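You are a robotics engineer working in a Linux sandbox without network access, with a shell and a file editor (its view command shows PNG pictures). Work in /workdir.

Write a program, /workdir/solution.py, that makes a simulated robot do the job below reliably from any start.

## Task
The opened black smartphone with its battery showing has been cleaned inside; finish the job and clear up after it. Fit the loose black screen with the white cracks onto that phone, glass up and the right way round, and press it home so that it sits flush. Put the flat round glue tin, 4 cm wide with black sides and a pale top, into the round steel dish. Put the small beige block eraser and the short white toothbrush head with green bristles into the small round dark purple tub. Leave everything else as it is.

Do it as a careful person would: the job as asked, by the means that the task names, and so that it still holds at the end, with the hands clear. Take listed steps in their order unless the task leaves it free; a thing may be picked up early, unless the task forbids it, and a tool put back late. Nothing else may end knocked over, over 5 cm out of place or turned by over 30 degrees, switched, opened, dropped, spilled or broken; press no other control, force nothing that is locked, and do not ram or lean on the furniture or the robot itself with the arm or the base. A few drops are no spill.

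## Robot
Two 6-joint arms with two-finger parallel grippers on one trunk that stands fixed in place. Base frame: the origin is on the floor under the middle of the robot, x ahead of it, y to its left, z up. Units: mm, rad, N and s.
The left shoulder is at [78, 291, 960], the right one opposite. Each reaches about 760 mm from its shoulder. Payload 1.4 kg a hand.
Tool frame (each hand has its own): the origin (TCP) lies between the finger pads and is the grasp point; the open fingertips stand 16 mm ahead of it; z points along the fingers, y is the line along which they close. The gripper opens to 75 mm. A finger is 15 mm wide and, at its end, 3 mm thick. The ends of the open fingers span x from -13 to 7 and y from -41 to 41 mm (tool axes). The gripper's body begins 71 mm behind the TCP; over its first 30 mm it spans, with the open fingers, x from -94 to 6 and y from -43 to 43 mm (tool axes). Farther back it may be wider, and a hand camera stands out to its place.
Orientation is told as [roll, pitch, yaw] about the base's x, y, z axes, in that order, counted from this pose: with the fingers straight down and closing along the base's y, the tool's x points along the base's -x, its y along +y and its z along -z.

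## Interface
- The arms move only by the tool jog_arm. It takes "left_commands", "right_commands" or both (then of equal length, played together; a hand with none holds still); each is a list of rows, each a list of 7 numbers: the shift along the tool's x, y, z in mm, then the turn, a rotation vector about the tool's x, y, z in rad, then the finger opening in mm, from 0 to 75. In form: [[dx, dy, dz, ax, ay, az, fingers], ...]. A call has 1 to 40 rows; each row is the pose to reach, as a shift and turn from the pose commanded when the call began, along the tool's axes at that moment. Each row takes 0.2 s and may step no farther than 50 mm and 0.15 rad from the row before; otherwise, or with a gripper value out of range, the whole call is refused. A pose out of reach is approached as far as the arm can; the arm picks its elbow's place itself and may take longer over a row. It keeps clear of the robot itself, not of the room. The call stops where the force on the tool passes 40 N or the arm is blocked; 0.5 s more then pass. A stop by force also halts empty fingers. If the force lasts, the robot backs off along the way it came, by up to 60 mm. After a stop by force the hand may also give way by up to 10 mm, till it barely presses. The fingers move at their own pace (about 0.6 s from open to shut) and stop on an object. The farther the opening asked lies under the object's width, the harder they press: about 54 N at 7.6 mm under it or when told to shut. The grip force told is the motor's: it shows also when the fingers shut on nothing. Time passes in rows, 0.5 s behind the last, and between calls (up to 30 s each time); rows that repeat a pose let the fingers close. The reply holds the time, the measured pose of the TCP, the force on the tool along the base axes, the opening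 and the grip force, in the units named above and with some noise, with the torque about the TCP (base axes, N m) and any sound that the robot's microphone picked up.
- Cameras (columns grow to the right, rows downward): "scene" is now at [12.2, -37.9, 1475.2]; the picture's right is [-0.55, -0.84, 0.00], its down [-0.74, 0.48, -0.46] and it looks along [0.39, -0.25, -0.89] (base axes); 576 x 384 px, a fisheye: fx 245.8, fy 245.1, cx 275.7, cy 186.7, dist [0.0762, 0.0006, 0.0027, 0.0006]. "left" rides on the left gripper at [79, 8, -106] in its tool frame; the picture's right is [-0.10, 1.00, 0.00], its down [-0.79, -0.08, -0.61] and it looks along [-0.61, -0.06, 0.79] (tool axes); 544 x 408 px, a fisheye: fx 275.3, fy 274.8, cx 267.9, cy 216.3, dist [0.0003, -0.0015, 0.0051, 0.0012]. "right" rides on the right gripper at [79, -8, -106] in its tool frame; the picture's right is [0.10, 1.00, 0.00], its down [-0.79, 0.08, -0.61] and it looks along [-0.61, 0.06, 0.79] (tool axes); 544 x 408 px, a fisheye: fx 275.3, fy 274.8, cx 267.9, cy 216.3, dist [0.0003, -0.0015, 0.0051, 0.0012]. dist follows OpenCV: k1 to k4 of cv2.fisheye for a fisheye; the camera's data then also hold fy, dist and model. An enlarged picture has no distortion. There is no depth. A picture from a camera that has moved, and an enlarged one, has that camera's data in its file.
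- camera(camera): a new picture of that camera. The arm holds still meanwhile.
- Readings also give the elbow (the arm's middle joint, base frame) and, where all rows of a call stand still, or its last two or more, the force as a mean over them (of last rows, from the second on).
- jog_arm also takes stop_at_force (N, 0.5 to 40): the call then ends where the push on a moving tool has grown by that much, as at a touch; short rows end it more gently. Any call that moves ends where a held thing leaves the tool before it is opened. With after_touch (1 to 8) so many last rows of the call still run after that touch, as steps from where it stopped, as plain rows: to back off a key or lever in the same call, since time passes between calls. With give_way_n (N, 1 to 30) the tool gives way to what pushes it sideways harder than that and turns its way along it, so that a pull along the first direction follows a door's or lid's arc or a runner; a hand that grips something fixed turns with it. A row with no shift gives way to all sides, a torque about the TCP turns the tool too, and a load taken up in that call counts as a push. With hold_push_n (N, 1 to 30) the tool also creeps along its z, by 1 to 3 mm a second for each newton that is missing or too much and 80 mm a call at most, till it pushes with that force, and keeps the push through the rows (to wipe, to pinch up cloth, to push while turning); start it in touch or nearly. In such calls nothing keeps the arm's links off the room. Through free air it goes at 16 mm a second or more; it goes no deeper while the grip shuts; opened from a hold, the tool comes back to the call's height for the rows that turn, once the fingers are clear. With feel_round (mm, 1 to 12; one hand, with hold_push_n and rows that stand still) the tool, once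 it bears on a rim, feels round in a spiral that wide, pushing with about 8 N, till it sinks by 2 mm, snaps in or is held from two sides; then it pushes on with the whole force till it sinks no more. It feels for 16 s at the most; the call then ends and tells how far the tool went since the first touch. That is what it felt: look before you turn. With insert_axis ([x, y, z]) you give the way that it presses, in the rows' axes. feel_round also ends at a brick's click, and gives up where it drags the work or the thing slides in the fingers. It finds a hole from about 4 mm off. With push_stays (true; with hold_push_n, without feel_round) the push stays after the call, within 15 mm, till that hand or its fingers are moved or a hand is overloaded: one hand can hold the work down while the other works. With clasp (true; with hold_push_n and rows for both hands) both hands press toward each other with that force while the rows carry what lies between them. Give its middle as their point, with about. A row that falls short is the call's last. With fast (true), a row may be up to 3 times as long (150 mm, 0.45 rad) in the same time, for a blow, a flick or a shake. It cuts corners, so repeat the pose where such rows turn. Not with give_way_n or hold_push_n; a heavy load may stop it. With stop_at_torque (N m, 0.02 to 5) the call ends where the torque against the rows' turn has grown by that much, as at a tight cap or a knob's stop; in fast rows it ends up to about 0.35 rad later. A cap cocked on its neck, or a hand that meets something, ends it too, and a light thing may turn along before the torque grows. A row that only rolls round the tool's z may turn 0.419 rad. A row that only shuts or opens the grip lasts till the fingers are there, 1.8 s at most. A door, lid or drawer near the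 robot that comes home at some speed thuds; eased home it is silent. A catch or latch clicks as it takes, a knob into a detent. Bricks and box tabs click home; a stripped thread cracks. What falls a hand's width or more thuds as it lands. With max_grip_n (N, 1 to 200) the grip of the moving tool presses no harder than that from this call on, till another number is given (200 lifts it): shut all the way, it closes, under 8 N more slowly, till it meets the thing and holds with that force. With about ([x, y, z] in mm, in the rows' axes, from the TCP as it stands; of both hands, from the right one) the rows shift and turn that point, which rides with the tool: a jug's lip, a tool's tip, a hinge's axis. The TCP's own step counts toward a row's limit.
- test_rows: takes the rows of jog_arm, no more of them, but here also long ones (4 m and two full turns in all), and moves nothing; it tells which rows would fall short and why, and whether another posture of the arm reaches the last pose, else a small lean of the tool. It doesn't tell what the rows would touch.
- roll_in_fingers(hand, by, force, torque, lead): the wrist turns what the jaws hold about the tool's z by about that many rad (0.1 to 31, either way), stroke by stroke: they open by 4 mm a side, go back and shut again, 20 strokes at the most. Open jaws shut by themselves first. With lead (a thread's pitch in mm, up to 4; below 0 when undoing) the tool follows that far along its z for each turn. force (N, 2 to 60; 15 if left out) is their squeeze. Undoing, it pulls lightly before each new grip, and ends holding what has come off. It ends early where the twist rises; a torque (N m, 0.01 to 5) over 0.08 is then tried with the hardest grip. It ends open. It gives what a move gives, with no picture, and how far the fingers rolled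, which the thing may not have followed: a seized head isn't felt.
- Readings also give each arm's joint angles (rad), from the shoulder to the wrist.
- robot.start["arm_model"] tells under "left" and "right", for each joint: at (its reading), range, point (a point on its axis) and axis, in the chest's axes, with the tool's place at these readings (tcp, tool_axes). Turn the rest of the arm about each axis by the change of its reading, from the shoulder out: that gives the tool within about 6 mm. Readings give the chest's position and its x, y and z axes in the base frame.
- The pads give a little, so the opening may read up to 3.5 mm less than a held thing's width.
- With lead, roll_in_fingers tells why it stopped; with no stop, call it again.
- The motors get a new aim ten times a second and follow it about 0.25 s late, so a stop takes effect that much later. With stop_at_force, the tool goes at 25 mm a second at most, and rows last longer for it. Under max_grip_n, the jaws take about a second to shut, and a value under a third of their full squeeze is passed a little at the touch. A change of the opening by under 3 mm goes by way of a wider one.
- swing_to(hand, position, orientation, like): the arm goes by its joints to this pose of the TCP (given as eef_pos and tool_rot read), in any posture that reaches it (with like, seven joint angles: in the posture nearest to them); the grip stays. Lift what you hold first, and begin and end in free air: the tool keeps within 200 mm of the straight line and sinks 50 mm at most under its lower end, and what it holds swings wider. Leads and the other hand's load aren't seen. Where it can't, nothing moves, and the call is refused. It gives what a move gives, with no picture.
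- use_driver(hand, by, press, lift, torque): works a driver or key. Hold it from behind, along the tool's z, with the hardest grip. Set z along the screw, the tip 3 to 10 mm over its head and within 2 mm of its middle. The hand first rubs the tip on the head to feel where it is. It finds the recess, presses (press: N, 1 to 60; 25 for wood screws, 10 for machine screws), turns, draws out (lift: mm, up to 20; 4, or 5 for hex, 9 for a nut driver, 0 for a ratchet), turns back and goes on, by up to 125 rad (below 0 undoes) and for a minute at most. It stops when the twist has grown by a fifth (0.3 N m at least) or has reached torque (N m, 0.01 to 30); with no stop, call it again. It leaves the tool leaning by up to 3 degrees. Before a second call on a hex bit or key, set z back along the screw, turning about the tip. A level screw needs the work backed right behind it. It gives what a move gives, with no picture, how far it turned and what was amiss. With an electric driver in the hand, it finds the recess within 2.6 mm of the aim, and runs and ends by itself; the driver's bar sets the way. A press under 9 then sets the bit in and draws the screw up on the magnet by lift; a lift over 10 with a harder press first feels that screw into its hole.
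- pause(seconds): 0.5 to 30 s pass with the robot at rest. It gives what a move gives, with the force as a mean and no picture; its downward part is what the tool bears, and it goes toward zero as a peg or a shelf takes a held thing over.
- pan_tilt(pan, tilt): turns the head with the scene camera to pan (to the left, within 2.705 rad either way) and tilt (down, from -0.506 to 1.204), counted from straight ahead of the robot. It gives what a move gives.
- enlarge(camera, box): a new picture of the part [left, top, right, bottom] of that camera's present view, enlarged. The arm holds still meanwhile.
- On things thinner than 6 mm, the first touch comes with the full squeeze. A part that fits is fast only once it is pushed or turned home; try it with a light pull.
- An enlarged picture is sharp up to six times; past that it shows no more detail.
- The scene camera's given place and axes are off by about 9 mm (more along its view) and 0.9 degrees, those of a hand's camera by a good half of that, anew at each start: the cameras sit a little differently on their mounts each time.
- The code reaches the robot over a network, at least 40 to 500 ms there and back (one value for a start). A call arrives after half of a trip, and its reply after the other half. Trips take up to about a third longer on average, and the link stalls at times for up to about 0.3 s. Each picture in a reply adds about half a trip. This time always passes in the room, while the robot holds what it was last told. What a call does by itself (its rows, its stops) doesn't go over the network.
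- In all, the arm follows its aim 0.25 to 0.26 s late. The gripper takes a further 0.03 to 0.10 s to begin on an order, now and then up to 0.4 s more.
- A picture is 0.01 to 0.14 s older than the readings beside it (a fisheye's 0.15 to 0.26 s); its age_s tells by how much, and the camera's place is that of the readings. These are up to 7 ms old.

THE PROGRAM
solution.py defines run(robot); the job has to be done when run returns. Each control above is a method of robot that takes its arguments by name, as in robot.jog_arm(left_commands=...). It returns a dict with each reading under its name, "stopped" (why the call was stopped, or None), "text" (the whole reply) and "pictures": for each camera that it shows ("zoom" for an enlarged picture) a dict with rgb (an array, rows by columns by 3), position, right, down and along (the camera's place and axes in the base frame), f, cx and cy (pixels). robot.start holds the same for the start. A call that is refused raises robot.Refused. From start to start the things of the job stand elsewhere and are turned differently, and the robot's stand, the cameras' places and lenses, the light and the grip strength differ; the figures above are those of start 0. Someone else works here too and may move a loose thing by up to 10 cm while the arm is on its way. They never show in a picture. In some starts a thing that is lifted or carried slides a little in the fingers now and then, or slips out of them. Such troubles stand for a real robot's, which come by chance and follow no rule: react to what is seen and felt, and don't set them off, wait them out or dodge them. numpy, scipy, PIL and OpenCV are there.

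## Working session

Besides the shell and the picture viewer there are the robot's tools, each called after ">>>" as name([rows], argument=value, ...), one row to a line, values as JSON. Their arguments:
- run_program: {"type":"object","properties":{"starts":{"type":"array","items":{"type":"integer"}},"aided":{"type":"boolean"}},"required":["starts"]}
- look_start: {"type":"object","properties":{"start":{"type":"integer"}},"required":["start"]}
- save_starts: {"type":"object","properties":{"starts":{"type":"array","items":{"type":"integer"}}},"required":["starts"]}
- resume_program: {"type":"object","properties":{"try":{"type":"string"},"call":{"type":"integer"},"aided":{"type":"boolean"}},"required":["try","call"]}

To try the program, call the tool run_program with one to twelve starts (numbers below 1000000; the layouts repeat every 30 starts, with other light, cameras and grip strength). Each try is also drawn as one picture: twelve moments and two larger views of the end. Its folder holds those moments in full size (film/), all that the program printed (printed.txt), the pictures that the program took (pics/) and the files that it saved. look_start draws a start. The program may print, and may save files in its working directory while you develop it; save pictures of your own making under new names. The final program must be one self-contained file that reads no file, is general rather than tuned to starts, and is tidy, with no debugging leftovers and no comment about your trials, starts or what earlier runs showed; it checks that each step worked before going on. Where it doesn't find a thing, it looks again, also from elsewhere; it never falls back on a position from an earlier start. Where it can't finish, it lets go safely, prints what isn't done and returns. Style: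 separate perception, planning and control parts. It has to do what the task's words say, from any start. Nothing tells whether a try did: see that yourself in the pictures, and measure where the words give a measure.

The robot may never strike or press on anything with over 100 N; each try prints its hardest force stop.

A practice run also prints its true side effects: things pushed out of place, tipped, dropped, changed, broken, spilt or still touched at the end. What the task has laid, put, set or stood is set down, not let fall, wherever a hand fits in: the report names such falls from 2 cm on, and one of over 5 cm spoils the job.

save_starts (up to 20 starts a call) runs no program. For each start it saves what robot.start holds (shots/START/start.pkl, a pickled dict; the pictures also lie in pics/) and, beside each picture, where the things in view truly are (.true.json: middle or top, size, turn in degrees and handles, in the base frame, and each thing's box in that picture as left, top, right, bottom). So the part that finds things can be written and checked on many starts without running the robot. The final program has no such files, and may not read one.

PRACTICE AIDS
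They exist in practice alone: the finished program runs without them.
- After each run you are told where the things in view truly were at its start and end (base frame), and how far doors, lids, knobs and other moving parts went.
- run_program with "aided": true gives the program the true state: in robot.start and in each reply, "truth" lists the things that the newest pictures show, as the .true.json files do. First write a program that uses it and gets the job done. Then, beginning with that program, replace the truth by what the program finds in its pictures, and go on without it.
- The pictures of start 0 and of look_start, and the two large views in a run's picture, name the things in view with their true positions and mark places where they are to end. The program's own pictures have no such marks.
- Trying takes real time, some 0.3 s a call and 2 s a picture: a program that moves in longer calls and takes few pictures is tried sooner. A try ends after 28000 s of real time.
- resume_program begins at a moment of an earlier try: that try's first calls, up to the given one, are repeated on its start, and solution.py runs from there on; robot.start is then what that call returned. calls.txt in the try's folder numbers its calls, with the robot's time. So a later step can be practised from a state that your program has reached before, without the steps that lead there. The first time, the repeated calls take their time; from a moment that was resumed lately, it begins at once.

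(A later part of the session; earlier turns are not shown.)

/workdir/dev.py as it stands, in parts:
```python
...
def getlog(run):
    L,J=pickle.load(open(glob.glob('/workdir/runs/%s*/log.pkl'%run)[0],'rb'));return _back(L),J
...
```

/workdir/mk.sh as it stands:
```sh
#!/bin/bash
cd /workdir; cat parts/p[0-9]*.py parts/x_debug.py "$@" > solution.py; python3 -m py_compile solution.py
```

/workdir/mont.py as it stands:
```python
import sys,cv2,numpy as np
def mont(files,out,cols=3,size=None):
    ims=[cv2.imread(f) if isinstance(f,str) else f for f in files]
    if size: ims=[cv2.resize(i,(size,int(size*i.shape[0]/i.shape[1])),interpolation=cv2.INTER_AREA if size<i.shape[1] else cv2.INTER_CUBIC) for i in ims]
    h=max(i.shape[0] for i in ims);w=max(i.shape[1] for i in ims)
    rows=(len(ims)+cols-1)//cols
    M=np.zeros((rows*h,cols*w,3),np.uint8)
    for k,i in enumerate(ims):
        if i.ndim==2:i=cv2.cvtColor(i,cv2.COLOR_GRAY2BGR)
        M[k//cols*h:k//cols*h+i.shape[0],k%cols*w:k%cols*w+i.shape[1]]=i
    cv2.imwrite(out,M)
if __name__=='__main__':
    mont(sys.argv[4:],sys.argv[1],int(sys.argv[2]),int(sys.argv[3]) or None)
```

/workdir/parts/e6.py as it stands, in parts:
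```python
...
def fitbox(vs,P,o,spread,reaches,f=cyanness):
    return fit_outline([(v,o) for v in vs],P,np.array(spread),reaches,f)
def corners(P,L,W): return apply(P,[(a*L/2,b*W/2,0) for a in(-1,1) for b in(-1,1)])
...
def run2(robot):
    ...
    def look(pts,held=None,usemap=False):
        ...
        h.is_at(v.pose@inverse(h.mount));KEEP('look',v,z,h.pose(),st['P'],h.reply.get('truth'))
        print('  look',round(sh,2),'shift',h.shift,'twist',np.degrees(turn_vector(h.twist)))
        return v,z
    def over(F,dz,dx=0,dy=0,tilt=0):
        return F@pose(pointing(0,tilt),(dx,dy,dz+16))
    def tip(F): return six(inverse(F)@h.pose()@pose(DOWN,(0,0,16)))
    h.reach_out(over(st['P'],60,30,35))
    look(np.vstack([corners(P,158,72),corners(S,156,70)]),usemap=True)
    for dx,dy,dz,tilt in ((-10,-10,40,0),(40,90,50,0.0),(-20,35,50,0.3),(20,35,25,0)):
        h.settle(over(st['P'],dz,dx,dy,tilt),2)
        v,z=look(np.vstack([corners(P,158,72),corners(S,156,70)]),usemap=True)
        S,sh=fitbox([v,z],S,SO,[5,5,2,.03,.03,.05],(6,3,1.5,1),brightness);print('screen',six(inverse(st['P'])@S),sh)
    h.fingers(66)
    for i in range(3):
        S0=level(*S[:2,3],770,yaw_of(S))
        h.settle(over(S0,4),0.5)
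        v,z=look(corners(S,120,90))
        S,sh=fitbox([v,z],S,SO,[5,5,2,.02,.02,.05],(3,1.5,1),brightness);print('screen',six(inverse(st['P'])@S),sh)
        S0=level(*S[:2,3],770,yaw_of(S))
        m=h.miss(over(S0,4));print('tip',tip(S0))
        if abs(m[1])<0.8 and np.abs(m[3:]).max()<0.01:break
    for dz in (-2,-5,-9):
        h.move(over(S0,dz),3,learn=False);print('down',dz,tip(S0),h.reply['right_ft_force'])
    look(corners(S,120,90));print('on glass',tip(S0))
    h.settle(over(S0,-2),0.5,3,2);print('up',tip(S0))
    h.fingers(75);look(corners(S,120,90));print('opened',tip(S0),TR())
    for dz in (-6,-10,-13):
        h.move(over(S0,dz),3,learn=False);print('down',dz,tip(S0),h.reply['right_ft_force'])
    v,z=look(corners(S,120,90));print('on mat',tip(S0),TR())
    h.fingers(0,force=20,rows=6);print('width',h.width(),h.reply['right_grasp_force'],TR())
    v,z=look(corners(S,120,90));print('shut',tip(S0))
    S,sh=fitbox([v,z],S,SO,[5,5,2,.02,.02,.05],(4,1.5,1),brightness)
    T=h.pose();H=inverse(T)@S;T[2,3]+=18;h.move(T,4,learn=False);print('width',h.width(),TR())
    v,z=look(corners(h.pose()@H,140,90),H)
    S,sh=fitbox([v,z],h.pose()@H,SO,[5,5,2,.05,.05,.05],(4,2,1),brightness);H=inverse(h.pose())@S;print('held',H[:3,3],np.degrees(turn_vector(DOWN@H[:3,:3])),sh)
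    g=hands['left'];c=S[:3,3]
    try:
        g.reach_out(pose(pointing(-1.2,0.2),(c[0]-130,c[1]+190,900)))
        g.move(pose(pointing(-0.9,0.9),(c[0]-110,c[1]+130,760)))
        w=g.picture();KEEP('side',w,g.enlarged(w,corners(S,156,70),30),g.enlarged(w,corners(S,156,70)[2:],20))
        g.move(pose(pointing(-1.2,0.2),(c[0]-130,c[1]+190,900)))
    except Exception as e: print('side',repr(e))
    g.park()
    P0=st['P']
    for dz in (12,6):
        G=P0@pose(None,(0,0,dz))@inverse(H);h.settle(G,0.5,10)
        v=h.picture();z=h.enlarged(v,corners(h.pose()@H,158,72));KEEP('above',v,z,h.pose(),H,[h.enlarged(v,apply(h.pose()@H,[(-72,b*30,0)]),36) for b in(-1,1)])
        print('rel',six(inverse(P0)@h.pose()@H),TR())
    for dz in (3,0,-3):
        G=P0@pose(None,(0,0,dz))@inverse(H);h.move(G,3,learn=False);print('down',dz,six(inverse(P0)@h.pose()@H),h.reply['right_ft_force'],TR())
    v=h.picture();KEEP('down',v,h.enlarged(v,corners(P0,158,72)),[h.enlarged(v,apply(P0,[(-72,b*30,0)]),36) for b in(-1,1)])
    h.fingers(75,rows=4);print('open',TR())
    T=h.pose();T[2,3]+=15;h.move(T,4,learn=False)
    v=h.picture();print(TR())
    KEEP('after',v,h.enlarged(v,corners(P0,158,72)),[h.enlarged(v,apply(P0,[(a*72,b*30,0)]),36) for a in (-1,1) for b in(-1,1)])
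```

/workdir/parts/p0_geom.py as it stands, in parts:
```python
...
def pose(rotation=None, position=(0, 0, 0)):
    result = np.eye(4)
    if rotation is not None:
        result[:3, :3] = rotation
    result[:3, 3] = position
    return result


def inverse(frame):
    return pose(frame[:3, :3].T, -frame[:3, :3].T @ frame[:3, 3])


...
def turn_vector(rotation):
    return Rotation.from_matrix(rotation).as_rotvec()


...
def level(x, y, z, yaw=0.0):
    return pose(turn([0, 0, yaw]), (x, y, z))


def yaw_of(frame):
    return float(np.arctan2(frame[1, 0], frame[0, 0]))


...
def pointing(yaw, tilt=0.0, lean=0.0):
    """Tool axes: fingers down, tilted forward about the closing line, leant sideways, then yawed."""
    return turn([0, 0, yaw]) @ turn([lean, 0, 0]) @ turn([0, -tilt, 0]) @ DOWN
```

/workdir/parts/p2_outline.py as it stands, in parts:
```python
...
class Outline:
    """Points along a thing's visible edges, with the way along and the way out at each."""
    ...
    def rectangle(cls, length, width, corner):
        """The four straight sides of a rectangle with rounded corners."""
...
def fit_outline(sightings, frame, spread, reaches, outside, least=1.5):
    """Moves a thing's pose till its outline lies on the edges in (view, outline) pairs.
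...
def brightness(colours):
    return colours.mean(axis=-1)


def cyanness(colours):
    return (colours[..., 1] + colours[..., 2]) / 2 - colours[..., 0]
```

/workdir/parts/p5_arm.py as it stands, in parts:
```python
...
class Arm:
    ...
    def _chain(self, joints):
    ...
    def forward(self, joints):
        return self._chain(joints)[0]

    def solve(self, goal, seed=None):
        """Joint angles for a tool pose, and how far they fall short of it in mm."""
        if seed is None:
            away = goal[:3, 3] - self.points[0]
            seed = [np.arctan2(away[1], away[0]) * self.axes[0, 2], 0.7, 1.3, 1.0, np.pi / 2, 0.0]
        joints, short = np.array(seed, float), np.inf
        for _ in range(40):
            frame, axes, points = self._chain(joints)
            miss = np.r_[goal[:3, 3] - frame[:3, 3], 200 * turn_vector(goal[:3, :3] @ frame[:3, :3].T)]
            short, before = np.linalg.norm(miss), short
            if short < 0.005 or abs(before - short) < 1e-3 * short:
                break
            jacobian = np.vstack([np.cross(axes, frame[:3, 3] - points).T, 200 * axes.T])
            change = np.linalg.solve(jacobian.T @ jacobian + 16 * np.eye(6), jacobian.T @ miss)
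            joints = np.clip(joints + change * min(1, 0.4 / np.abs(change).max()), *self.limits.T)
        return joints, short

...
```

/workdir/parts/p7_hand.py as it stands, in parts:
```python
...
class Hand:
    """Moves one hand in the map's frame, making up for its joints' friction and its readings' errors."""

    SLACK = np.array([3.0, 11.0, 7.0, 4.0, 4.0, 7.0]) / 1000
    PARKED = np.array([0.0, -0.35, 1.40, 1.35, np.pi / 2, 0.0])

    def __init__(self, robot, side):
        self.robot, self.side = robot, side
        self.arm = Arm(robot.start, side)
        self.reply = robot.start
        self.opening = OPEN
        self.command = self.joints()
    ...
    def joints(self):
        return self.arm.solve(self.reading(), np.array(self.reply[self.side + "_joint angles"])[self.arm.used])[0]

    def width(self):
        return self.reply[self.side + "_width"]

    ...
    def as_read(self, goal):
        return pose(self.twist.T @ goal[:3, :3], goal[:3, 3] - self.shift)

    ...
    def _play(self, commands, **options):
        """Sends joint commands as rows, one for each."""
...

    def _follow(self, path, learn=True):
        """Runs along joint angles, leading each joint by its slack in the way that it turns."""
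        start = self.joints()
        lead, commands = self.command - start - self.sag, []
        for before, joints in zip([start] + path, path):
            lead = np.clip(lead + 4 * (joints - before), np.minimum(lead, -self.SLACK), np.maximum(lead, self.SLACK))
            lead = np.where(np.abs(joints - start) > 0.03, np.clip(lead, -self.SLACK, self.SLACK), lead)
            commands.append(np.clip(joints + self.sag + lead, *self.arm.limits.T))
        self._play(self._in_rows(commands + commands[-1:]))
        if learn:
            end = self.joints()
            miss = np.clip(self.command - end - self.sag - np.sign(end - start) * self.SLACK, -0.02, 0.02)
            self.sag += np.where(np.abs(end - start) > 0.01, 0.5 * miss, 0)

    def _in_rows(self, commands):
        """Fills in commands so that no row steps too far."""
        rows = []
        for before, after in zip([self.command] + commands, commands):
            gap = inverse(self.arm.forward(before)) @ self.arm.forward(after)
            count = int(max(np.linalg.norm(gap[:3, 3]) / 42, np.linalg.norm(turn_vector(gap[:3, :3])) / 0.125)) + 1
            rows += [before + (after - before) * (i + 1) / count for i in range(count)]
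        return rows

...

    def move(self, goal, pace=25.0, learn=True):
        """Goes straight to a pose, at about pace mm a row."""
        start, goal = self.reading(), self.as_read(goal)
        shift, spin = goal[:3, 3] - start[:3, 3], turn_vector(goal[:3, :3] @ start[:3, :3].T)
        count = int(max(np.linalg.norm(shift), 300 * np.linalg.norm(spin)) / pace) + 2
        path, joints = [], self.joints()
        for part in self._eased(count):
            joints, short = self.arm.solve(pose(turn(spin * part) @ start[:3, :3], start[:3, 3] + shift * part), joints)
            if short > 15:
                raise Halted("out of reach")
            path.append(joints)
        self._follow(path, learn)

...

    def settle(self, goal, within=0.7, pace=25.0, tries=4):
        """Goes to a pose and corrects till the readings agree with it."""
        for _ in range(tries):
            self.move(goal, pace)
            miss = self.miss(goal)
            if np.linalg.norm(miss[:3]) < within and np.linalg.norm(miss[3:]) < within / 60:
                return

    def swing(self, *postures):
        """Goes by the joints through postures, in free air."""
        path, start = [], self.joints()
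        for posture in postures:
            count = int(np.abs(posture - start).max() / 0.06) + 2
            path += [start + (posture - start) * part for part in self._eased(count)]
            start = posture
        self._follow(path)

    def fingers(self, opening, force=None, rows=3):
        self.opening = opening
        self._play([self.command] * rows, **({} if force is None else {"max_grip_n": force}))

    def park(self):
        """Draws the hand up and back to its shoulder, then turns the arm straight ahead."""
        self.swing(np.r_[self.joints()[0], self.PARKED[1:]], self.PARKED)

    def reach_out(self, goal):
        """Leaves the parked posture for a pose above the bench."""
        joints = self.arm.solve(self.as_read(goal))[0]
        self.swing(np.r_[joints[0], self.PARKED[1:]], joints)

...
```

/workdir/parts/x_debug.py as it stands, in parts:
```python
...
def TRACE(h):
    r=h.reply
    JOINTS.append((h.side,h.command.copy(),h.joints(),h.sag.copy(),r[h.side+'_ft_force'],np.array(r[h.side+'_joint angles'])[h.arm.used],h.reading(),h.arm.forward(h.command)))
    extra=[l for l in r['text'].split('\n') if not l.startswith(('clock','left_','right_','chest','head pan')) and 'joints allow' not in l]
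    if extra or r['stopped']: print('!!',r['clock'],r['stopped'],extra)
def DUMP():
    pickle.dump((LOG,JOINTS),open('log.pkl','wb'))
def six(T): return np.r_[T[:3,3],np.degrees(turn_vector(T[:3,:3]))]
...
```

```bash
cd /workdir; cat runs/014_start0/printed.txt | sed 's/\[[^]]*\]//' | head -55
```

```text
still  [0. 0. 0. 0. 0. 0.] [0. 0. 0. 0. 0. 0.] [0. 0. 0.]
still  [0. 0. 0. 0. 0. 0.] [0. 0. 0. 0. 0. 0.] [0. 0. 0.]
still  [0. 0. 0. 0. 0. 0.] [-0.2  0.3 -0.5  0.2 -0.  -0.2] [0.1 0.  0. ]
still  [0. 0. 0. 0. 0. 0.] [-0.2  0.4 -0.3 -0.1 -0.  -0.2] [ 0.1  0.  -0.1]
still  [0. 0. 0. 0. 0. 0.] [-0.2  0.4 -0.3 -0.1 -0.  -0.2] [ 0.1  0.  -0.1]
j2 4  [ 0.  0.  2. -5.  0.  0.] [-0.3  1.3 -1.9 -3.6 -0.   0.7] [ 1.   0.8 -0.2]
j2 8  [ 0.  3.  0.  0.  0. -6.] [-0.6  4.9 -1.2 -0.9  0.  -5.6] [ 0.4 -0.2 -1.7]
j2 12  [ 0.  7.  0.  6.  0. -6.] [-0.8  9.6 -4.   7.   0.1 -3.7] [-0.8 -1.4 -2.7]
j2 16  [-1.  7.  5.  0.  0. -6.] [-1.1  6.   6.1 -2.3  0.1 -4. ] [-1.1 -1.8 -3.7]
j2 20  [-1.  7. 14.  2.  0. -6.] [-0.9  8.7 11.3  1.8 -0.5 -3.7] [-3.4 -3.7 -5.7]
j2 24  [-1.  7. 14.  0.  0. -6.] [-0.3  7.7 12.9 -0.8  0.2 -5.1] [-3.2 -3.4 -5.7]
j2 28  [ -1.   7.  30. -10.   0.  -6.] [-0.4  7.8 28.1 -9.   0.3 -5.1] [-5.3 -5.4 -9.1]
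j2 32  [ 0.  7. 30. -1.  0. -6.] [ 1.   8.6 27.5 -1.5  1.1 -3.5] [-6.9 -6.2 -9. ]
j2 36  [-1.  7. 30. -3. -1. -6.] [-0.3  7.5 29.  -3.3 -0.3 -4.9] [-6.6 -6.4 -9. ]
j2 28  [ 0.  7. 28. -3. -1. -6.] [-0.4  7.4 27.6 -4.6 -0.3 -5. ] [-6.  -5.9 -8.7]
j2 20  [ 0.  9. 16. -1. -1. -6.] [-0.1 10.2 14.2 -1.7 -1.1 -4.8] [-3.8 -3.5 -7. ]
j2 12  [-1. 10.  9.  4. -1. -6.] [-0.7 12.5  6.1  4.7 -0.5 -3.5] [-3.1 -3.3 -6. ]
j2 4  [-1. 10.  4.  4. -1. -6.] [-1.5 12.4  0.2  3.6 -0.5 -4.4] [-1.3 -2.1 -4.8]
j2 0  [-1. 10.  2.  0. -1. -6.] [-2.2 11.1 -0.3  0.5 -1.3 -5.1] [-0.4 -1.5 -4.3]
j2 -4  [-1. 10. -7.  4. -1. -6.] [-1.9 12.1 -9.5  4.5 -2.7 -4.8] [ 0.7  0.  -2.7]
j2 -8  [-3. 10. -7. -3. -1. -6.] [ -3.5  12.3 -10.5  -1.9  -2.8  -4.5] [ 2.4  0.7 -2.8]
j2 -12  [ -1.  10. -12.  -1.  -1.  -6.] [ -2.4  10.5 -11.8  -3.   -1.5  -3.4] [ 2.9  1.5 -1.8]
j2 -16  [ -1.  10. -23.   4.  -1.  -6.] [ -1.8  12.8 -26.5   5.3  -1.5  -4.8] [4.5 3.3 0.7]
j2 -20  [ -1.  12. -23.   2.  -1.  -6.] [ -2.3  14.4 -27.8   4.9  -1.5  -3.4] [4.8 3.3 0.3]
j2 -24  [ -1.  10. -24.  -3.  -3.  -6.] [ -2.4  11.8 -25.3  -3.5  -3.   -3.4] [5.8 4.5 0.5]
j2 -28  [ -1.  12. -26.  -1.  -3.  -6.] [ -2.4  13.7 -30.2  -0.5  -3.   -3.4] [6.2 4.9 0.9]
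j2 0  [ -3.  12. -17.  -1.  -3.  -6.] [ -3.7  12.8 -20.1   0.1  -2.9  -5.7] [ 4.3  2.3 -0.9]
j3 4  [-3. 12. -3. -1. -3. -6.] [-2.6 12.1 -5.2 -2.  -2.1 -4.6] [ 1.1 -0.2 -3.8]
j3 8  [-1. 12. -3.  0. -1. -6.] [-1.9 13.7 -7.   1.7 -1.3 -4.8] [ 0.6 -0.4 -3.9]
j3 12  [-1. 12.  2.  0. -1. -6.] [-2.1 12.2 -0.7  0.4 -2.  -5. ] [-0.5 -1.4 -4.7]
j3 16  [-1. 12.  2.  2. -1. -6.] [-1.8 12.2 -0.6  1.8 -0.6 -4.6] [-0.7 -1.7 -4.6]
j3 20  [-1. 10.  2.  4. -1. -6.] [-2.1 13.6 -1.9  4.5 -0.5 -5. ] [-0.9 -2.1 -4.8]
j3 24  [-3. 10.  0. 20. -1. -6.] [-3.8 12.  -2.2 20.  -2.5 -4.5] [-3.2 -4.7 -3.6]
j3 28  [-1. 10.  4. 16. -1. -6.] [-2.2 12.8 -0.7 17.6 -2.5 -4.9] [-3.6 -4.2 -4.3]
j3 32  [-1. 12.  2. 23. -1. -6.] [-2.1 12.7  0.7 24.  -1.7 -4.6] [-5.  -5.6 -4.3]
j3 36  [-3. 12.  2. 30. -1. -6.] [-2.6 12.7 -0.1 29.7 -0.9 -4.9] [-5.6 -6.6 -3.9]
j3 28  [-3. 12.  2. 25. -1. -6.] [-3.1 11.   3.9 21.8 -2.4 -5.6] [-5.  -6.  -4.4]
j3 20  [-3. 12.  2. 18. -1. -6.] [-3.  13.7 -1.5 20.3 -2.4 -4.6] [-3.8 -4.8 -4.4]
j3 12  [-3. 12.  2. 13. -3. -6.] [-3.6 13.7 -0.8 13.9 -2.5 -4.3] [-2.7 -4.1 -4.8]
j3 4  [-3. 12.  2.  6. -3. -6.] [-3.7 12.8 -0.8  5.7 -1.9 -5.6] [-1.  -2.8 -4.7]
j3 0  [-3. 12.  0. -1. -3. -6.] [-2.9 12.6 -0.9 -1.8 -2.7 -3.9] [ 0.  -1.2 -4.9]
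j3 -4  [-3. 12. -2.  0. -3. -6.] [-3.2 13.7 -3.2 -0.6 -2.7 -4.2] [ 0.3 -1.1 -4.8]
j3 -8  [-3. 12. -2. -7. -3. -6.] [-3.7 13.3 -2.7 -6.4 -4.2 -4.6] [ 1.2 -0.2 -5. ]
j3 -12  [ -3.  12.  -2. -12.  -3.  -6.] [ -2.8  12.8  -2.6 -11.   -2.1  -3.8] [ 2.   0.6 -4.9]
j3 -16  [ -3.  12.  -2. -10.  -3.  -6.] [ -2.8  12.9  -2.4 -11.3  -2.1  -3.8] [ 2.   0.6 -5. ]
j3 -20  [ -3.  12.  -2. -13.  -3.  -6.] [ -3.9  13.7  -3.6 -13.7  -3.6  -4.9] [ 2.8  1.  -5.2]
j3 -24  [ -3.  12.  -7. -13.  -3.  -6.] [ -3.9  14.8 -10.4 -11.5  -2.9  -2.9] [ 3.9  1.9 -4.1]
j3 -28  [ -5.  12.  -5. -20.  -3.  -9.] [ -4.1  13.4  -7.8 -20.5  -2.3  -7.1] [ 5.3  2.8 -4.3]
j3 0  [ -3.  12.   0. -10.  -1.  -9.] [-3.6 14.3 -3.3 -6.9 -1.3 -8.5] [ 1.8 -0.4 -5.2]
j1 4  [-1. 12.  2. -8. -1. -9.] [-2.2 13.3 -1.8 -7.3 -1.3 -9.1] [ 1.3 -0.1 -5.1]
j1 8  [-1. 12.  2. -5. -1. -9.] [-1.  14.  -2.6 -3.  -1.3 -7.9] [ 0.3 -0.3 -5.1]
j1 12  [-1. 12.  0. -5. -1. -9.] [-1.  14.4 -2.  -4.  -1.3 -7.9] [ 0.3 -0.3 -5.4]
j1 16  [ -3.  21.  -2.   0.  -5. -11.] [-4.4 23.1 -3.9 -0.1 -4.6 -9.3] [-0.2 -2.  -8.4]
j1 20  [-3. 23. -2.  0. -3. -9.] [-2.6 23.5 -2.9 -0.8 -2.5 -8.4] [-0.6 -1.8 -8.7]
j1 24  [-3. 21.  2. -5. -3. -9.] [-2.5 22.4 -0.7 -4.9 -2.6 -9.4] [-0.3 -1.5 -8.9]
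```

```bash
cd /workdir
cat > parts/e7.py <<'E'
def run(robot):
    try: run2(robot)
    finally: DUMP()
def run2(robot):
    hands={s:Hand(robot,s) for s in ('left','right')}
    for h in hands.values():
        T=h.pose();T[0,3]=min(T[0,3],200);h.move(T);h.park()
    h=hands['right']
    G0=pose(pointing(1.53),(440,-45,840));h.reach_out(G0)
    np.set_printoptions(precision=1,suppress=True,linewidth=200)
    def fine(G,slack,gain,n=7,freeze=0.008,rows=1):
        errs=[];way=None
        q=h.joints();centre=h.sag.copy()
        for i in range(n):
            q=h.joints();F,ax,pt=h.arm._chain(q)
            miss=np.r_[G[:3,3]-F[:3,3],60*turn_vector(G[:3,:3]@F[:3,:3].T)]
            errs.append((np.linalg.norm(miss[:3]),np.linalg.norm(miss[3:])))
            J=np.vstack([np.cross(ax,F[:3,3]-pt).T,60*ax.T])
            dq=np.linalg.solve(J,miss)
            if abs(dq[1])<freeze:
                J[:,1]=0;dq=np.linalg.solve(J.T@J+np.eye(6)*100,J.T@miss)
            lead=slack*np.clip(dq/0.003,-1,1)
            c=q+centre+dq+lead
            h._play([c]*rows)
            centre+=gain*np.clip(dq-(h.joints()-q),-.01,.01)
        return np.array(errs)
    S1=np.array([3,13,4,2,3,5])/1000
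    for name,slack,gain,fr in (('int',0*S1,.8,.008),('int.5',0*S1,.5,.008),('half',.5*S1,.4,.008),('flip',S1,.4,.008),('flip.2',S1,.2,.008),('nofreeze',S1,.4,0),('sh',S1*[1,1,0,0,1,1],.4,.008)):
        rng=np.random.default_rng(1);E=[]
        for k in range(8):
            G=G0.copy();G[:3,3]+=rng.uniform(-12,12,3)
            h.move(G,8)
            E.append(fine(G,slack,gain,8,fr))
        E=np.array(E);print(name,np.sqrt((E[...,0]**2).mean(0)),np.sqrt((E[...,1]**2).mean(0)),E[...,0].min(1),h.sag*1000)
E
./mk.sh parts/e7.py
```

```text
(no output)
```

>>> run_program(starts=[0], aided=true)

```text
start 0: the program ran to its end; ended at 596 s after 509 calls; force stops 0; side effects: none; picture: runs/015_start0/film.png
truly, at the start (base frame, mm): cracked phone middle [459.0, -44.0, 766.0], turned -93.0 degrees; UV glue tin middle [465.0, 95.0, 768.0], turned -90.0 degrees; screw dish top [658.0, 35.0, 784.0], turned -90.0 degrees; rubber eraser middle [581.0, -55.0, 773.0], turned -90.0 degrees; screw tub middle [386.0, 94.0, 781.0], turned 5.0 degrees; toothbrush head middle [523.0, 94.0, 769.0], turned -43.0 degrees; tape wad middle [391.0, 292.0, 761.0], turned -90.0 degrees; abrasive pad middle [408.0, -363.0, 767.0], turned -91.0 degrees; data plug middle [391.0, -330.0, 768.0], turned 165.0 degrees; backlight panel middle [476.0, 225.0, 761.0], turned -177.0 degrees; glue crumb middle [397.0, -269.0, 764.0], turned -90.0 degrees; laminator power switch middle [347.0, 425.0, 809.0], turned to -12.0 degrees (shut -12.0, open 12.0); back film middle [469.0, -346.0, 766.0], turned -90.0 degrees; cracked screen middle [383.0, -40.0, 765.0], turned -92.0 degrees; flux syringe plunger middle [437.0, -290.0, 766.0], slid to 0.0 (shut 0.0, open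 19.0); steel tweezers arm middle [463.0, -308.0, 767.0], turned to 3.0 degrees (shut 3.0, open 0.0)
truly, at the end (base frame, mm): cracked phone middle [459.0, -44.0, 766.0], turned -93.0 degrees; UV glue tin middle [465.0, 95.0, 768.0], turned -90.0 degrees; screw dish top [658.0, 35.0, 784.0], turned -90.0 degrees; rubber eraser middle [581.0, -55.0, 773.0], turned -90.0 degrees; screw tub middle [386.0, 94.0, 781.0], turned 5.0 degrees; toothbrush head middle [523.0, 94.0, 769.0], turned -43.0 degrees; phone battery middle [458.0, -54.0, 766.0], turned -93.0 degrees; cracked screen middle [383.0, -40.0, 765.0], turned -92.0 degrees; plastic disc middle [541.0, -30.0, 763.0], turned -90.0 degrees; eject pin middle [554.0, -47.0, 763.0], turned 100.0 degrees; camera bezel middle [547.0, 4.0, 764.0], turned -90.0 degrees; plastic pry disc middle [570.0, -21.0, 766.0], turned -90.0 degrees; memory card middle [561.0, -84.0, 763.0], turned -90.0 degrees; liner strip middle [568.0, -65.0, 763.0], turned -90.0 degrees; moisture tab middle [571.0, -41.0, 763.0], turned -102.0 degrees; pull tab middle [571.0, -2.0, 763.0], turned -90.0 degrees
truly, parts that move: laminator power switch turns from -12 (shut) to 12 (open) degrees: -12 at the start, -12 to -12 on the way, -12 at the end; flux syringe plunger slides from 0 (shut) to 19 (open) mm: 0 at the start, 0 to 0 on the way, 0 at the end; steel tweezers arm turns from 3 (shut) to 0 (open) degrees: 3 at the start, 3 to 3 on the way, 3 at the end; laminator lid turns from 0 (shut) to 100 (open) degrees: -0 at the start, -0 to -0 on the way, -0 at the end; laminator start button slides from 0 (shut) to 2 (open) mm: -0 at the start, -0 to -0 on the way, -0 at the end; black tweezers arm turns from 3 (shut) to 0 (open)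 degrees: 3 at the start, 3 to 3 on the way, 3 at the end
int [2.3 2.  1.9 1.1 1.5 1.6 1.6 1.5] [0.4 0.4 0.3 0.3 0.2 0.2 0.3 0.3] [1.2 1.  0.3 0.4 0.3 0.1 0.4 0.8] [ 0.1 -4.2  3.3 -2.3 -0.9  1. ]
int.5 [3.  3.1 2.7 1.8 1.6 1.2 1.3 1.4] [0.5 0.4 0.4 0.3 0.3 0.3 0.3 0.4] [1.1 1.1 0.4 0.4 1.  0.3 0.5 0.9] [  2.2  -3.6 -11.3   3.8  -0.9  -1. ]
half [2.9 2.8 2.4 1.8 1.5 1.3 1.2 0.9] [0.5 0.5 0.5 0.4 0.4 0.3 0.3 0.3] [0.4 0.8 0.3 0.3 1.2 0.3 0.7 0.6] [ 0.4 -5.4 -7.1  4.5 -0.9 -1.1]
flip [2.7 1.6 1.4 1.8 1.3 1.4 1.8 1.6] [0.4 0.3 0.3 0.3 0.3 0.3 0.3 0.3] [0.1 0.9 0.5 1.1 0.6 0.7 0.7 0.7] [-1.   1.5 -8.8  5.  -0.9 -1.3]
flip.2 [2.  1.8 1.  1.  1.  1.2 1.1 0.8] [0.3 0.3 0.2 0.2 0.2 0.2 0.2 0.2] [0.2 0.5 0.1 0.9 0.7 0.4 0.6 0.5] [ -2.2   1.9 -11.2   4.5  -0.9  -1.5]
nofreeze [3.2 2.1 1.9 1.3 0.9 1.  1.2 1.1] [0.6 0.4 0.3 0.3 0.2 0.2 0.2 0.2] [0.3 0.8 0.6 0.7 0.7 0.6 0.3 0.5] [ -0.6  -6.5 -11.3   8.3  -0.9   1.7]
sh [2.9 2.3 1.7 1.8 1.3 1.2 1.2 1.2] [0.5 0.5 0.3 0.3 0.2 0.3 0.2 0.3] [0.5 0.4 0.6 0.4 0.7 0.6 0.7 1.3] [ -2.7  -6.9 -11.3   7.2  -0.9  -1. ]
```

```bash
cd /workdir; python3 - <<'E'
s=open('parts/p7_hand.py').read()
a=s.index("    def _follow(self");b=s.index("    def _in_rows")
s=s[:a]+'''    def _follow(self, path, learn=0.3):
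        """Runs along joint angles, leading each joint by its slack in the way that it turns."""
        start = self.joints()
        way, commands = np.zeros(6), []
        for before, joints in zip([start] + path, path):
            way = np.clip(way + (joints - before) / 0.003, -1, 1)
            commands.append(np.clip(joints + self.sag + way * self.SLACK, *self.arm.limits.T))
        self._play(self._in_rows(commands))
        self.sag += learn * np.clip(path[-1] - self.joints(), -0.01, 0.01)

'''+s[b:]
s=s.replace("SLACK = np.array([3.0, 11.0, 7.0, 4.0, 4.0, 7.0]) / 1000","SLACK = np.array([3.0, 13.0, 4.0, 2.0, 3.0, 5.0]) / 1000")
s=s.replace("def move(self, goal, pace=25.0, learn=True):","def move(self, goal, pace=25.0, learn=0.3):")
a=s.index("    def settle(");b=s.index("    def swing(")
s=s[:a]+'''    def nudge(self, goal, learn=0.2, rows=1):
        """One small step towards a pose; the shoulder, which moves in jerks, is left still where that will do."""
        joints, goal = self.joints(), self.as_read(goal)
        frame, jacobian = self.arm.jacobian(joints, 60)
        miss = np.r_[goal[:3, 3] - frame[:3, 3], 60 * turn_vector(goal[:3, :3] @ frame[:3, :3].T)]
        change = np.linalg.solve(jacobian.T @ jacobian + np.eye(6), jacobian.T @ miss)
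        if abs(change[1]) < 0.008:
            jacobian[:, 1] = 0
            change = np.linalg.solve(jacobian.T @ jacobian + 100 * np.eye(6), jacobian.T @ miss)
        self._follow([joints + change * (i + 1) / rows for i in range(rows)], learn)

    def settle(self, goal, within=1.0, pace=25.0, tries=8):
        """Goes to a pose and corrects till the readings agree with it, within so many mm along each axis."""
        if np.linalg.norm(self.miss(goal) * [1, 1, 1, 150, 150, 150]) > 7:
            self.move(goal, pace)
        for _ in range(tries):
            miss = np.abs(self.miss(goal))
            if np.all(miss[:3] < within) and np.all(miss[3:] < np.mean(within) / 60):
                return
            self.nudge(goal)

'''+s[b:]
open('parts/p7_hand.py','w').write(s)
s=open('parts/p5_arm.py').read()
s=s.replace('''    def solve(self''','''    def jacobian(self, joints, lever):
        """The tool's pose, and how it shifts and turns (times lever) with each joint."""
        frame, axes, points = self._chain(joints)
        return frame, np.vstack([np.cross(axes, frame[:3, 3] - points).T, lever * axes.T])

    def solve(self''')
s=s.replace('''            frame, axes, points = self._chain(joints)
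            miss =''','''            frame, jacobian = self.jacobian(joints, 200)
            miss =''').replace('''            jacobian = np.vstack([np.cross(axes, frame[:3, 3] - points).T, 200 * axes.T])
''','')
open('parts/p5_arm.py','w').write(s)
s=open('parts/x_debug.py').read()
s=s.replace("h.arm.forward(h.command)))","h.arm.forward(h.command),r[h.side+'_wrist_torque']))")
open('parts/x_debug.py','w').write(s)
E
cat > t9.py <<'E'
from dev import *
L,J=getlog('012')
lk=[l for l in L if l[0]=='look']
SO=Outline.rectangle(156,70,11)
for f,name in ((cyanness,'cy'),(lambda c:cyanness(c)+0.3*np.minimum(brightness(c),60),'mix')):
  for l in lk[:11]:
    _,v,z,T,P,tr=l
    S=P@level(0,74.4,-4,0.03)
    S1,sh=fit_outline([(v,SO),(z,SO)],S,np.array([5,5,.5,.01,.01,.05]),(6,3,1.5,1),f)
    S2,sh2=fit_outline([(v,SO),(z,SO)],S1,np.array([5,5,5,.1,.1,.05]),(1.5,1),f)
    print(name,six(inverse(P)@S1),round(sh,2),six(inverse(P)@S2),round(sh2,2))
E
python3 t9.py
```

```text
cy [-0.859 74.854 -4.004  0.079  0.     1.848] 0.57 [-0.805 74.9   -3.971  1.455 -0.131  1.837] 0.57
cy [-0.702 74.834 -3.999  0.012 -0.058  1.77 ] 0.54 [-0.672 74.877 -4.002  0.055 -0.381  1.743] 0.54
cy [-0.42  74.72  -4.003  0.526  0.248  1.737] 0.6 [-0.225 74.587 -3.851  1.642  0.548  1.688] 0.6
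cy [-0.533 75.028 -4.038  1.022  0.061  1.918] 0.73 [-0.522 75.034 -3.962  2.417  0.032  1.982] 0.73
cy [-0.726 74.838 -3.93   0.234  0.109  1.802] 0.52 [ 1.479 75.039 -5.084  1.059  1.055  1.876] 0.67
cy [-0.652 74.8   -4.658  0.776  1.195  1.645] 0.7 [-0.681 74.592 -5.262  1.348  0.724  1.753] 0.71
cy [-0.625 74.76  -4.848  0.578  1.415  1.581] 0.72 [-0.667 74.545 -5.375  1.291  0.961  1.677] 0.72
cy [-0.648 74.75  -4.955  0.611  1.532  1.619] 0.73 [-0.787 74.394 -6.242  1.347  0.483  1.834] 0.73
cy [-0.701 74.801 -4.945  0.609  1.477  1.59 ] 0.76 [-0.871 74.263 -6.863  1.397  0.023  1.919] 0.76
cy [-1.073 75.271 -4.9    0.532  1.398  1.781] 0.71 [-1.207 74.856 -6.385  1.149  0.223  2.04 ] 0.7
cy [-1.115 76.138 -3.625  0.542 -0.535  1.974] 0.68 [-0.935 76.02  -2.455  3.109  0.034  1.875] 0.75
mix [-0.911 74.934 -4.005  0.092 -0.001  1.792] 0.57 [-0.855 74.981 -3.971  1.535 -0.136  1.783] 0.56
mix [-0.644 75.055 -3.998  0.043 -0.189  1.923] 0.49 [-0.581 75.168 -3.972  0.179 -0.966  1.83 ] 0.48
mix [-0.578 74.72  -4.004  0.52   0.247  1.751] 0.6 [-0.907 74.886 -2.486  1.733  0.834  1.628] 0.6
mix [-0.439 75.126 -4.092  0.967  0.213  1.86 ] 0.73 [-0.407 75.148 -4.091  2.062  0.155  1.918] 0.72
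mix [-0.942 74.924 -4.02   0.13   0.015  1.745] 0.51 [ 0.657 75.117 -5.349  0.773  0.349  1.779] 0.51
mix [-0.526 74.78  -4.776  0.862  1.254  1.67 ] 0.7 [-0.532 74.623 -5.104  1.493  0.998  1.73 ] 0.71
mix [-0.514 74.76  -4.919  0.58   1.512  1.597] 0.72 [-0.654 74.358 -6.275  1.329  0.415  1.837] 0.73
mix [-0.533 74.753 -5.049  0.584  1.627  1.64 ] 0.74 [-0.566 74.571 -5.571  1.188  1.206  1.722] 0.74
mix [-0.591 74.979 -4.601 -0.014  0.825  1.775] 0.68 [-0.662 74.483 -6.157  1.065  0.769  1.783] 0.75
mix [-0.965 75.29  -4.952  0.512  1.495  1.794] 0.7 [-1.098 74.867 -6.476  1.114  0.299  2.06 ] 0.71
mix [-1.025 76.142 -3.844  0.466 -0.536  2.001] 0.69 [-1.082 75.77  -3.789  3.319 -0.962  2.106] 0.75
```

```bash
cd /workdir; python3 - <<'E'
s=open('parts/e6.py').read()
a=s.index("    for dx,dy,dz,tilt in");b=s.index("    T=h.pose();H=inverse(T)@S")
s=s[:a]+'''    S=st['P']@level(0,74.4,-4,0.03)
    def screen(v,z,S):
        S,sh=fitbox([v,z],level(*S[:2,3],766,yaw_of(S)),SO,[5,5,.5,.01,.01,.05],(5,2.5,1.5,1));print('screen',six(inverse(st['P'])@S),sh)
        return S,level(*S[:2,3],770,yaw_of(S))
    h.fingers(64)
    S0=level(*S[:2,3],770,yaw_of(S))
    for i in range(3):
        h.settle(over(S0,3),1.0,10)
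        v,z=look(corners(S,120,90))
        S,S0=screen(v,z,S)
        m=h.miss(over(S0,3));print('tip',tip(S0))
        if abs(m[1])<1.2 and np.abs(m[3:]).max()<0.012:break
    for dz in (-1,-4,-5):
        h.nudge(over(S0,dz),0,2);print('down',dz,tip(S0),h.reply['right_ft_force'])
    look(corners(S,120,90));print('on glass',tip(S0))
    h.fingers(75);v,z=look(corners(S,120,90));S,S0=screen(v,z,S);print('opened',tip(S0),TR())
    for dz in (-7,-9):
        h.nudge(over(S0,dz),0,2);print('down',dz,tip(S0),h.reply['right_ft_force'])
    v,z=look(corners(S,120,90));print('on mat',tip(S0),TR())
    h.fingers(55,force=20,rows=6);print('width',h.width(),h.reply['right_grasp_force'],TR())
    v,z=look(corners(S,120,90));print('shut',tip(S0))
    S,S0=screen(v,z,S)
'''+s[b:]
s=s.replace("learn=False","learn=0").replace("(4,2,1),brightness)","(3,2,1))")
s=s.replace("h.move(G,3,learn=0);print('down'","h.nudge(G,0,2);print('down'").replace("(3,0,-3)","(3,1,-1)").replace("h.settle(G,0.5,10)","h.settle(G,0.7,10)")
open('parts/e6.py','w').write(s)
E
./mk.sh parts/e6.py
```

```text
(no output)
```

>>> run_program(starts=[0], aided=true)

```text
start 0: the program ran to its end; ended at 123 s after 91 calls; force stops 0; side effects: none; picture: runs/016_start0/film.png
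truly, at the start (base frame, mm): cracked phone middle [459.0, -44.0, 766.0], turned -93.0 degrees; UV glue tin middle [465.0, 95.0, 768.0], turned -90.0 degrees; screw dish top [658.0, 35.0, 784.0], turned -90.0 degrees; rubber eraser middle [581.0, -55.0, 773.0], turned -90.0 degrees; screw tub middle [386.0, 94.0, 781.0], turned 5.0 degrees; toothbrush head middle [523.0, 94.0, 769.0], turned -43.0 degrees; tape wad middle [391.0, 292.0, 761.0], turned -90.0 degrees; abrasive pad middle [408.0, -363.0, 767.0], turned -91.0 degrees; data plug middle [391.0, -330.0, 768.0], turned 165.0 degrees; backlight panel middle [476.0, 225.0, 761.0], turned -177.0 degrees; glue crumb middle [397.0, -269.0, 764.0], turned -90.0 degrees; laminator power switch middle [347.0, 425.0, 809.0], turned to -12.0 degrees (shut -12.0, open 12.0); back film middle [469.0, -346.0, 766.0], turned -90.0 degrees; cracked screen middle [383.0, -40.0, 765.0], turned -92.0 degrees; flux syringe plunger middle [437.0, -290.0, 766.0], slid to 0.0 (shut 0.0, open 19.0); steel tweezers arm middle [463.0, -308.0, 767.0], turned to 3.0 degrees (shut 3.0, open 0.0)
truly, at the end (base frame, mm): cracked phone middle [459.0, -44.0, 766.0], turned -93.0 degrees; UV glue tin middle [465.0, 95.0, 768.0], turned -90.0 degrees; screw dish top [658.0, 35.0, 784.0], turned -90.0 degrees; rubber eraser middle [581.0, -55.0, 773.0], turned -90.0 degrees; screw tub middle [386.0, 94.0, 781.0], turned 5.0 degrees; toothbrush head middle [523.0, 94.0, 769.0], turned -43.0 degrees; phone battery middle [459.0, -54.0, 766.0], turned -93.0 degrees; cracked screen middle [387.0, -41.0, 765.0], turned -92.0 degrees; plastic disc middle [541.0, -30.0, 763.0], turned -90.0 degrees; eject pin middle [554.0, -47.0, 763.0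], turned 100.0 degrees; camera bezel middle [547.0, 4.0, 764.0], turned -90.0 degrees; memory card middle [561.0, -84.0, 763.0], turned -90.0 degrees; liner strip middle [568.0, -65.0, 763.0], turned -90.0 degrees; moisture tab middle [571.0, -41.0, 763.0], turned -102.0 degrees; plastic pry disc middle [570.0, -21.0, 766.0], turned -90.0 degrees; glue tab middle [571.0, -88.0, 763.0], turned -90.0 degrees
truly, parts that move: laminator power switch turns from -12 (shut) to 12 (open) degrees: -12 at the start, -12 to -12 on the way, -12 at the end; flux syringe plunger slides from 0 (shut) to 19 (open) mm: 0 at the start, 0 to 0 on the way, 0 at the end; steel tweezers arm turns from 3 (shut) to 0 (open) degrees: 3 at the start, 3 to 3 on the way, 3 at the end; laminator lid turns from 0 (shut) to 100 (open) degrees: -0 at the start, -0 to -0 on the way, -0 at the end; laminator start button slides from 0 (shut) to 2 (open) mm: -0 at the start, -0 to -0 on the way, -0 at the end; black tweezers arm turns from 3 (shut) to 0 (open) degrees: 3 at the start, 3 to 3 on the way, 3 at the end; glue syringe plunger slides from 0 (shut) to 19 (open) mm: 0 at the start, 0 to 0 on the way, 0 at the end
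6  0.14] [0.9, 0.5, 1.7]
  look 0.98 shift [ 1.93 11.49 -3.77] twist [ 1.29 -2.67  3.16]
on glass [ 1.03 -0.7  -3.07 -0.3  -0.35  0.15]
  look 0.99 shift [ 1.51 11.59 -3.84] twist [ 1.25 -2.7   3.32]
screen [-0.63 74.81 -4.7   1.01  1.23  1.62] 0.6541353383458647
opened [ 1.19  0.13 -3.14 -0.21 -0.43  0.14] [(' phone', [459.0, -44.0, 766.0], -93.0, 0, [763.0, 770.0]), ('screen', [383.0, -40.0, 765.0], -92.0, 1, [763.0, 767.0])]
down -7 [ 0.53 -0.16 -3.24 -0.1  -0.2   0.07] [-3.0, -2.5, 2.6]
down -9 [ 0.77  0.18 -3.24  0.02 -0.03  0.06] [-0.8, -0.8, 3.3]
  look 1.0 shift [ 1.57 11.95 -3.59] twist [ 1.39 -2.73  3.39]
on mat [ 1.17  0.12 -2.99 -0.01 -0.17  0.14] [(' phone', [459.0, -44.0, 766.0], -93.0, 0, [763.0, 770.0]), ('screen', [383.0, -40.0, 765.0], -92.0, 1, [763.0, 767.0])]
width 56.8 0.1 [(' phone', [459.0, -44.0, 766.0], -93.0, 0, [763.0, 770.0]), ('screen', [386.0, -41.0, 765.0], -92.0, 1, [763.0, 767.0])]
  look 0.83 shift [ 1.16 12.19 -3.12] twist [ 1.22 -2.59  3.02]
shut [ 0.96  0.51 -5.61  0.3   0.   -0.17]
screen [-0.72 71.89 -4.71  0.97  1.09  1.4 ] 0.5675675675675675
width 56.4 [(' phone', [459.0, -44.0, 766.0], -93.0, 0, [763.0, 770.0]), ('screen', [387.0, -41.0, 765.0], -92.0, 1, [763.0, 767.0])]
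  look 1.0 shift [ 0.16 12.39 -3.86] twist [ 1.29 -2.52  3.17]
held [ 2.02 -7.99 15.31] [ 0.05  0.1  -0.38] 0.36314363143631434
rel [ 0.68  0.62 12.11  0.22  0.11  0.13] [(' phone', [459.0, -44.0, 766.0], -93.0, 0, [763.0, 770.0]), ('screen', [387.0, -41.0, 765.0], -92.0, 1, [763.0, 767.0])]
rel [ 1.86 -1.13  7.36 -0.23 -0.3  -0.14] [(' phone', [459.0, -44.0, 766.0], -93.0, 0, [763.0, 770.0]), ('screen', [387.0, -41.0, 765.0], -92.0, 1, [763.0, 767.0])]
down 3 [ 0.45 -1.31  5.36 -0.18 -0.12  0.13] [2.2, 0.8, 1.6] [(' phone', [459.0, -44.0, 766.0], -93.0, 0, [763.0, 770.0]), ('screen', [387.0, -41.0, 765.0], -92.0, 1, [763.0, 767.0])]
down 1 [-1.39  3.68 -2.31  0.45  0.39 -0.  ] [-8.4, -6.4, 1.3] [(' phone', [459.0, -44.0, 766.0], -93.0, 0, [763.0, 770.0]), ('screen', [387.0, -41.0, 765.0], -92.0, 1, [763.0, 767.0])]
down -1 [-1.25  0.68 -1.97  0.05  0.04 -0.16] [-4.2, -1.7, 0.1] [(' phone', [459.0, -44.0, 766.0], -93.0, 0, [763.0, 770.0]), ('screen', [387.0, -41.0, 765.0], -92.0, 1, [763.0, 767.0])]
open [(' phone', [459.0, -44.0, 766.0], -93.0, 0, [763.0, 770.0]), ('screen', [387.0, -41.0, 765.0], -92.0, 1, [763.0, 767.0])]
[(' phone', [459.0, -44.0, 766.0], -93.0, 0, [763.0, 770.0]), ('screen', [387.0, -41.0, 765.0], -92.0, 1, [763.0, 767.0])]
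```

```bash
cd /workdir; cat runs/016_start0/printed.txt | head -22
```

```text
calib 0.9150141643059491 [  80.37    4.39 -105.72]
calib 0.9072463768115943 [  68.69   -6.75 -103.43]
phone [458.32 -36.05 770.    -0.    -0.    86.4 ] 0.5636604774535809
  look 1.0 shift [-0.59 15.63 -4.71] twist [ 1.13 -2.36  3.38]
  look 1.0 shift [ 2.32 11.68 -4.  ] twist [ 1.43 -2.64  3.21]
screen [-0.71 74.72 -4.7   1.08  1.05  1.66] 0.7082152974504249
tip [-3.82 -2.46  3.2   0.14  0.14 -0.11]
  look 0.99 shift [ 2.33 10.85 -4.29] twist [ 1.3  -2.58  3.15]
screen [-0.57 74.69 -4.67  1.01  1.18  1.56] 0.6586102719033232
tip [-1.31 -0.58  3.21  0.03  0.04  0.01]
down -1 [-0.07 -0.48 -2.19 -0.09 -0.13  0.14] [0.1, -0.3, 1.4]
down -4 [ 0.9  -0.78 -3.49 -0.21 -0.36  0.14] [1.8, 1.4, 1.0]
down -5 [ 0.41 -1.1  -3.59 -0.21 -0.36  0.14] [0.9, 0.5, 1.7]
  look 0.98 shift [ 1.93 11.49 -3.77] twist [ 1.29 -2.67  3.16]
on glass [ 1.03 -0.7  -3.07 -0.3  -0.35  0.15]
  look 0.99 shift [ 1.51 11.59 -3.84] twist [ 1.25 -2.7   3.32]
screen [-0.63 74.81 -4.7   1.01  1.23  1.62] 0.6541353383458647
opened [ 1.19  0.13 -3.14 -0.21 -0.43  0.14] [(' phone', [459.0, -44.0, 766.0], -93.0, 0, [763.0, 770.0]), ('screen', [383.0, -40.0, 765.0], -92.0, 1, [763.0, 767.0])]
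down -7 [ 0.53 -0.16 -3.24 -0.1  -0.2   0.07] [-3.0, -2.5, 2.6]
down -9 [ 0.77  0.18 -3.24  0.02 -0.03  0.06] [-0.8, -0.8, 3.3]
  look 1.0 shift [ 1.57 11.95 -3.59] twist [ 1.39 -2.73  3.39]
on mat [ 1.17  0.12 -2.99 -0.01 -0.17  0.14] [(' phone', [459.0, -44.0, 766.0], -93.0, 0, [763.0, 770.0]), ('screen', [383.0, -40.0, 765.0], -92.0, 1, [763.0, 767.0])]
```

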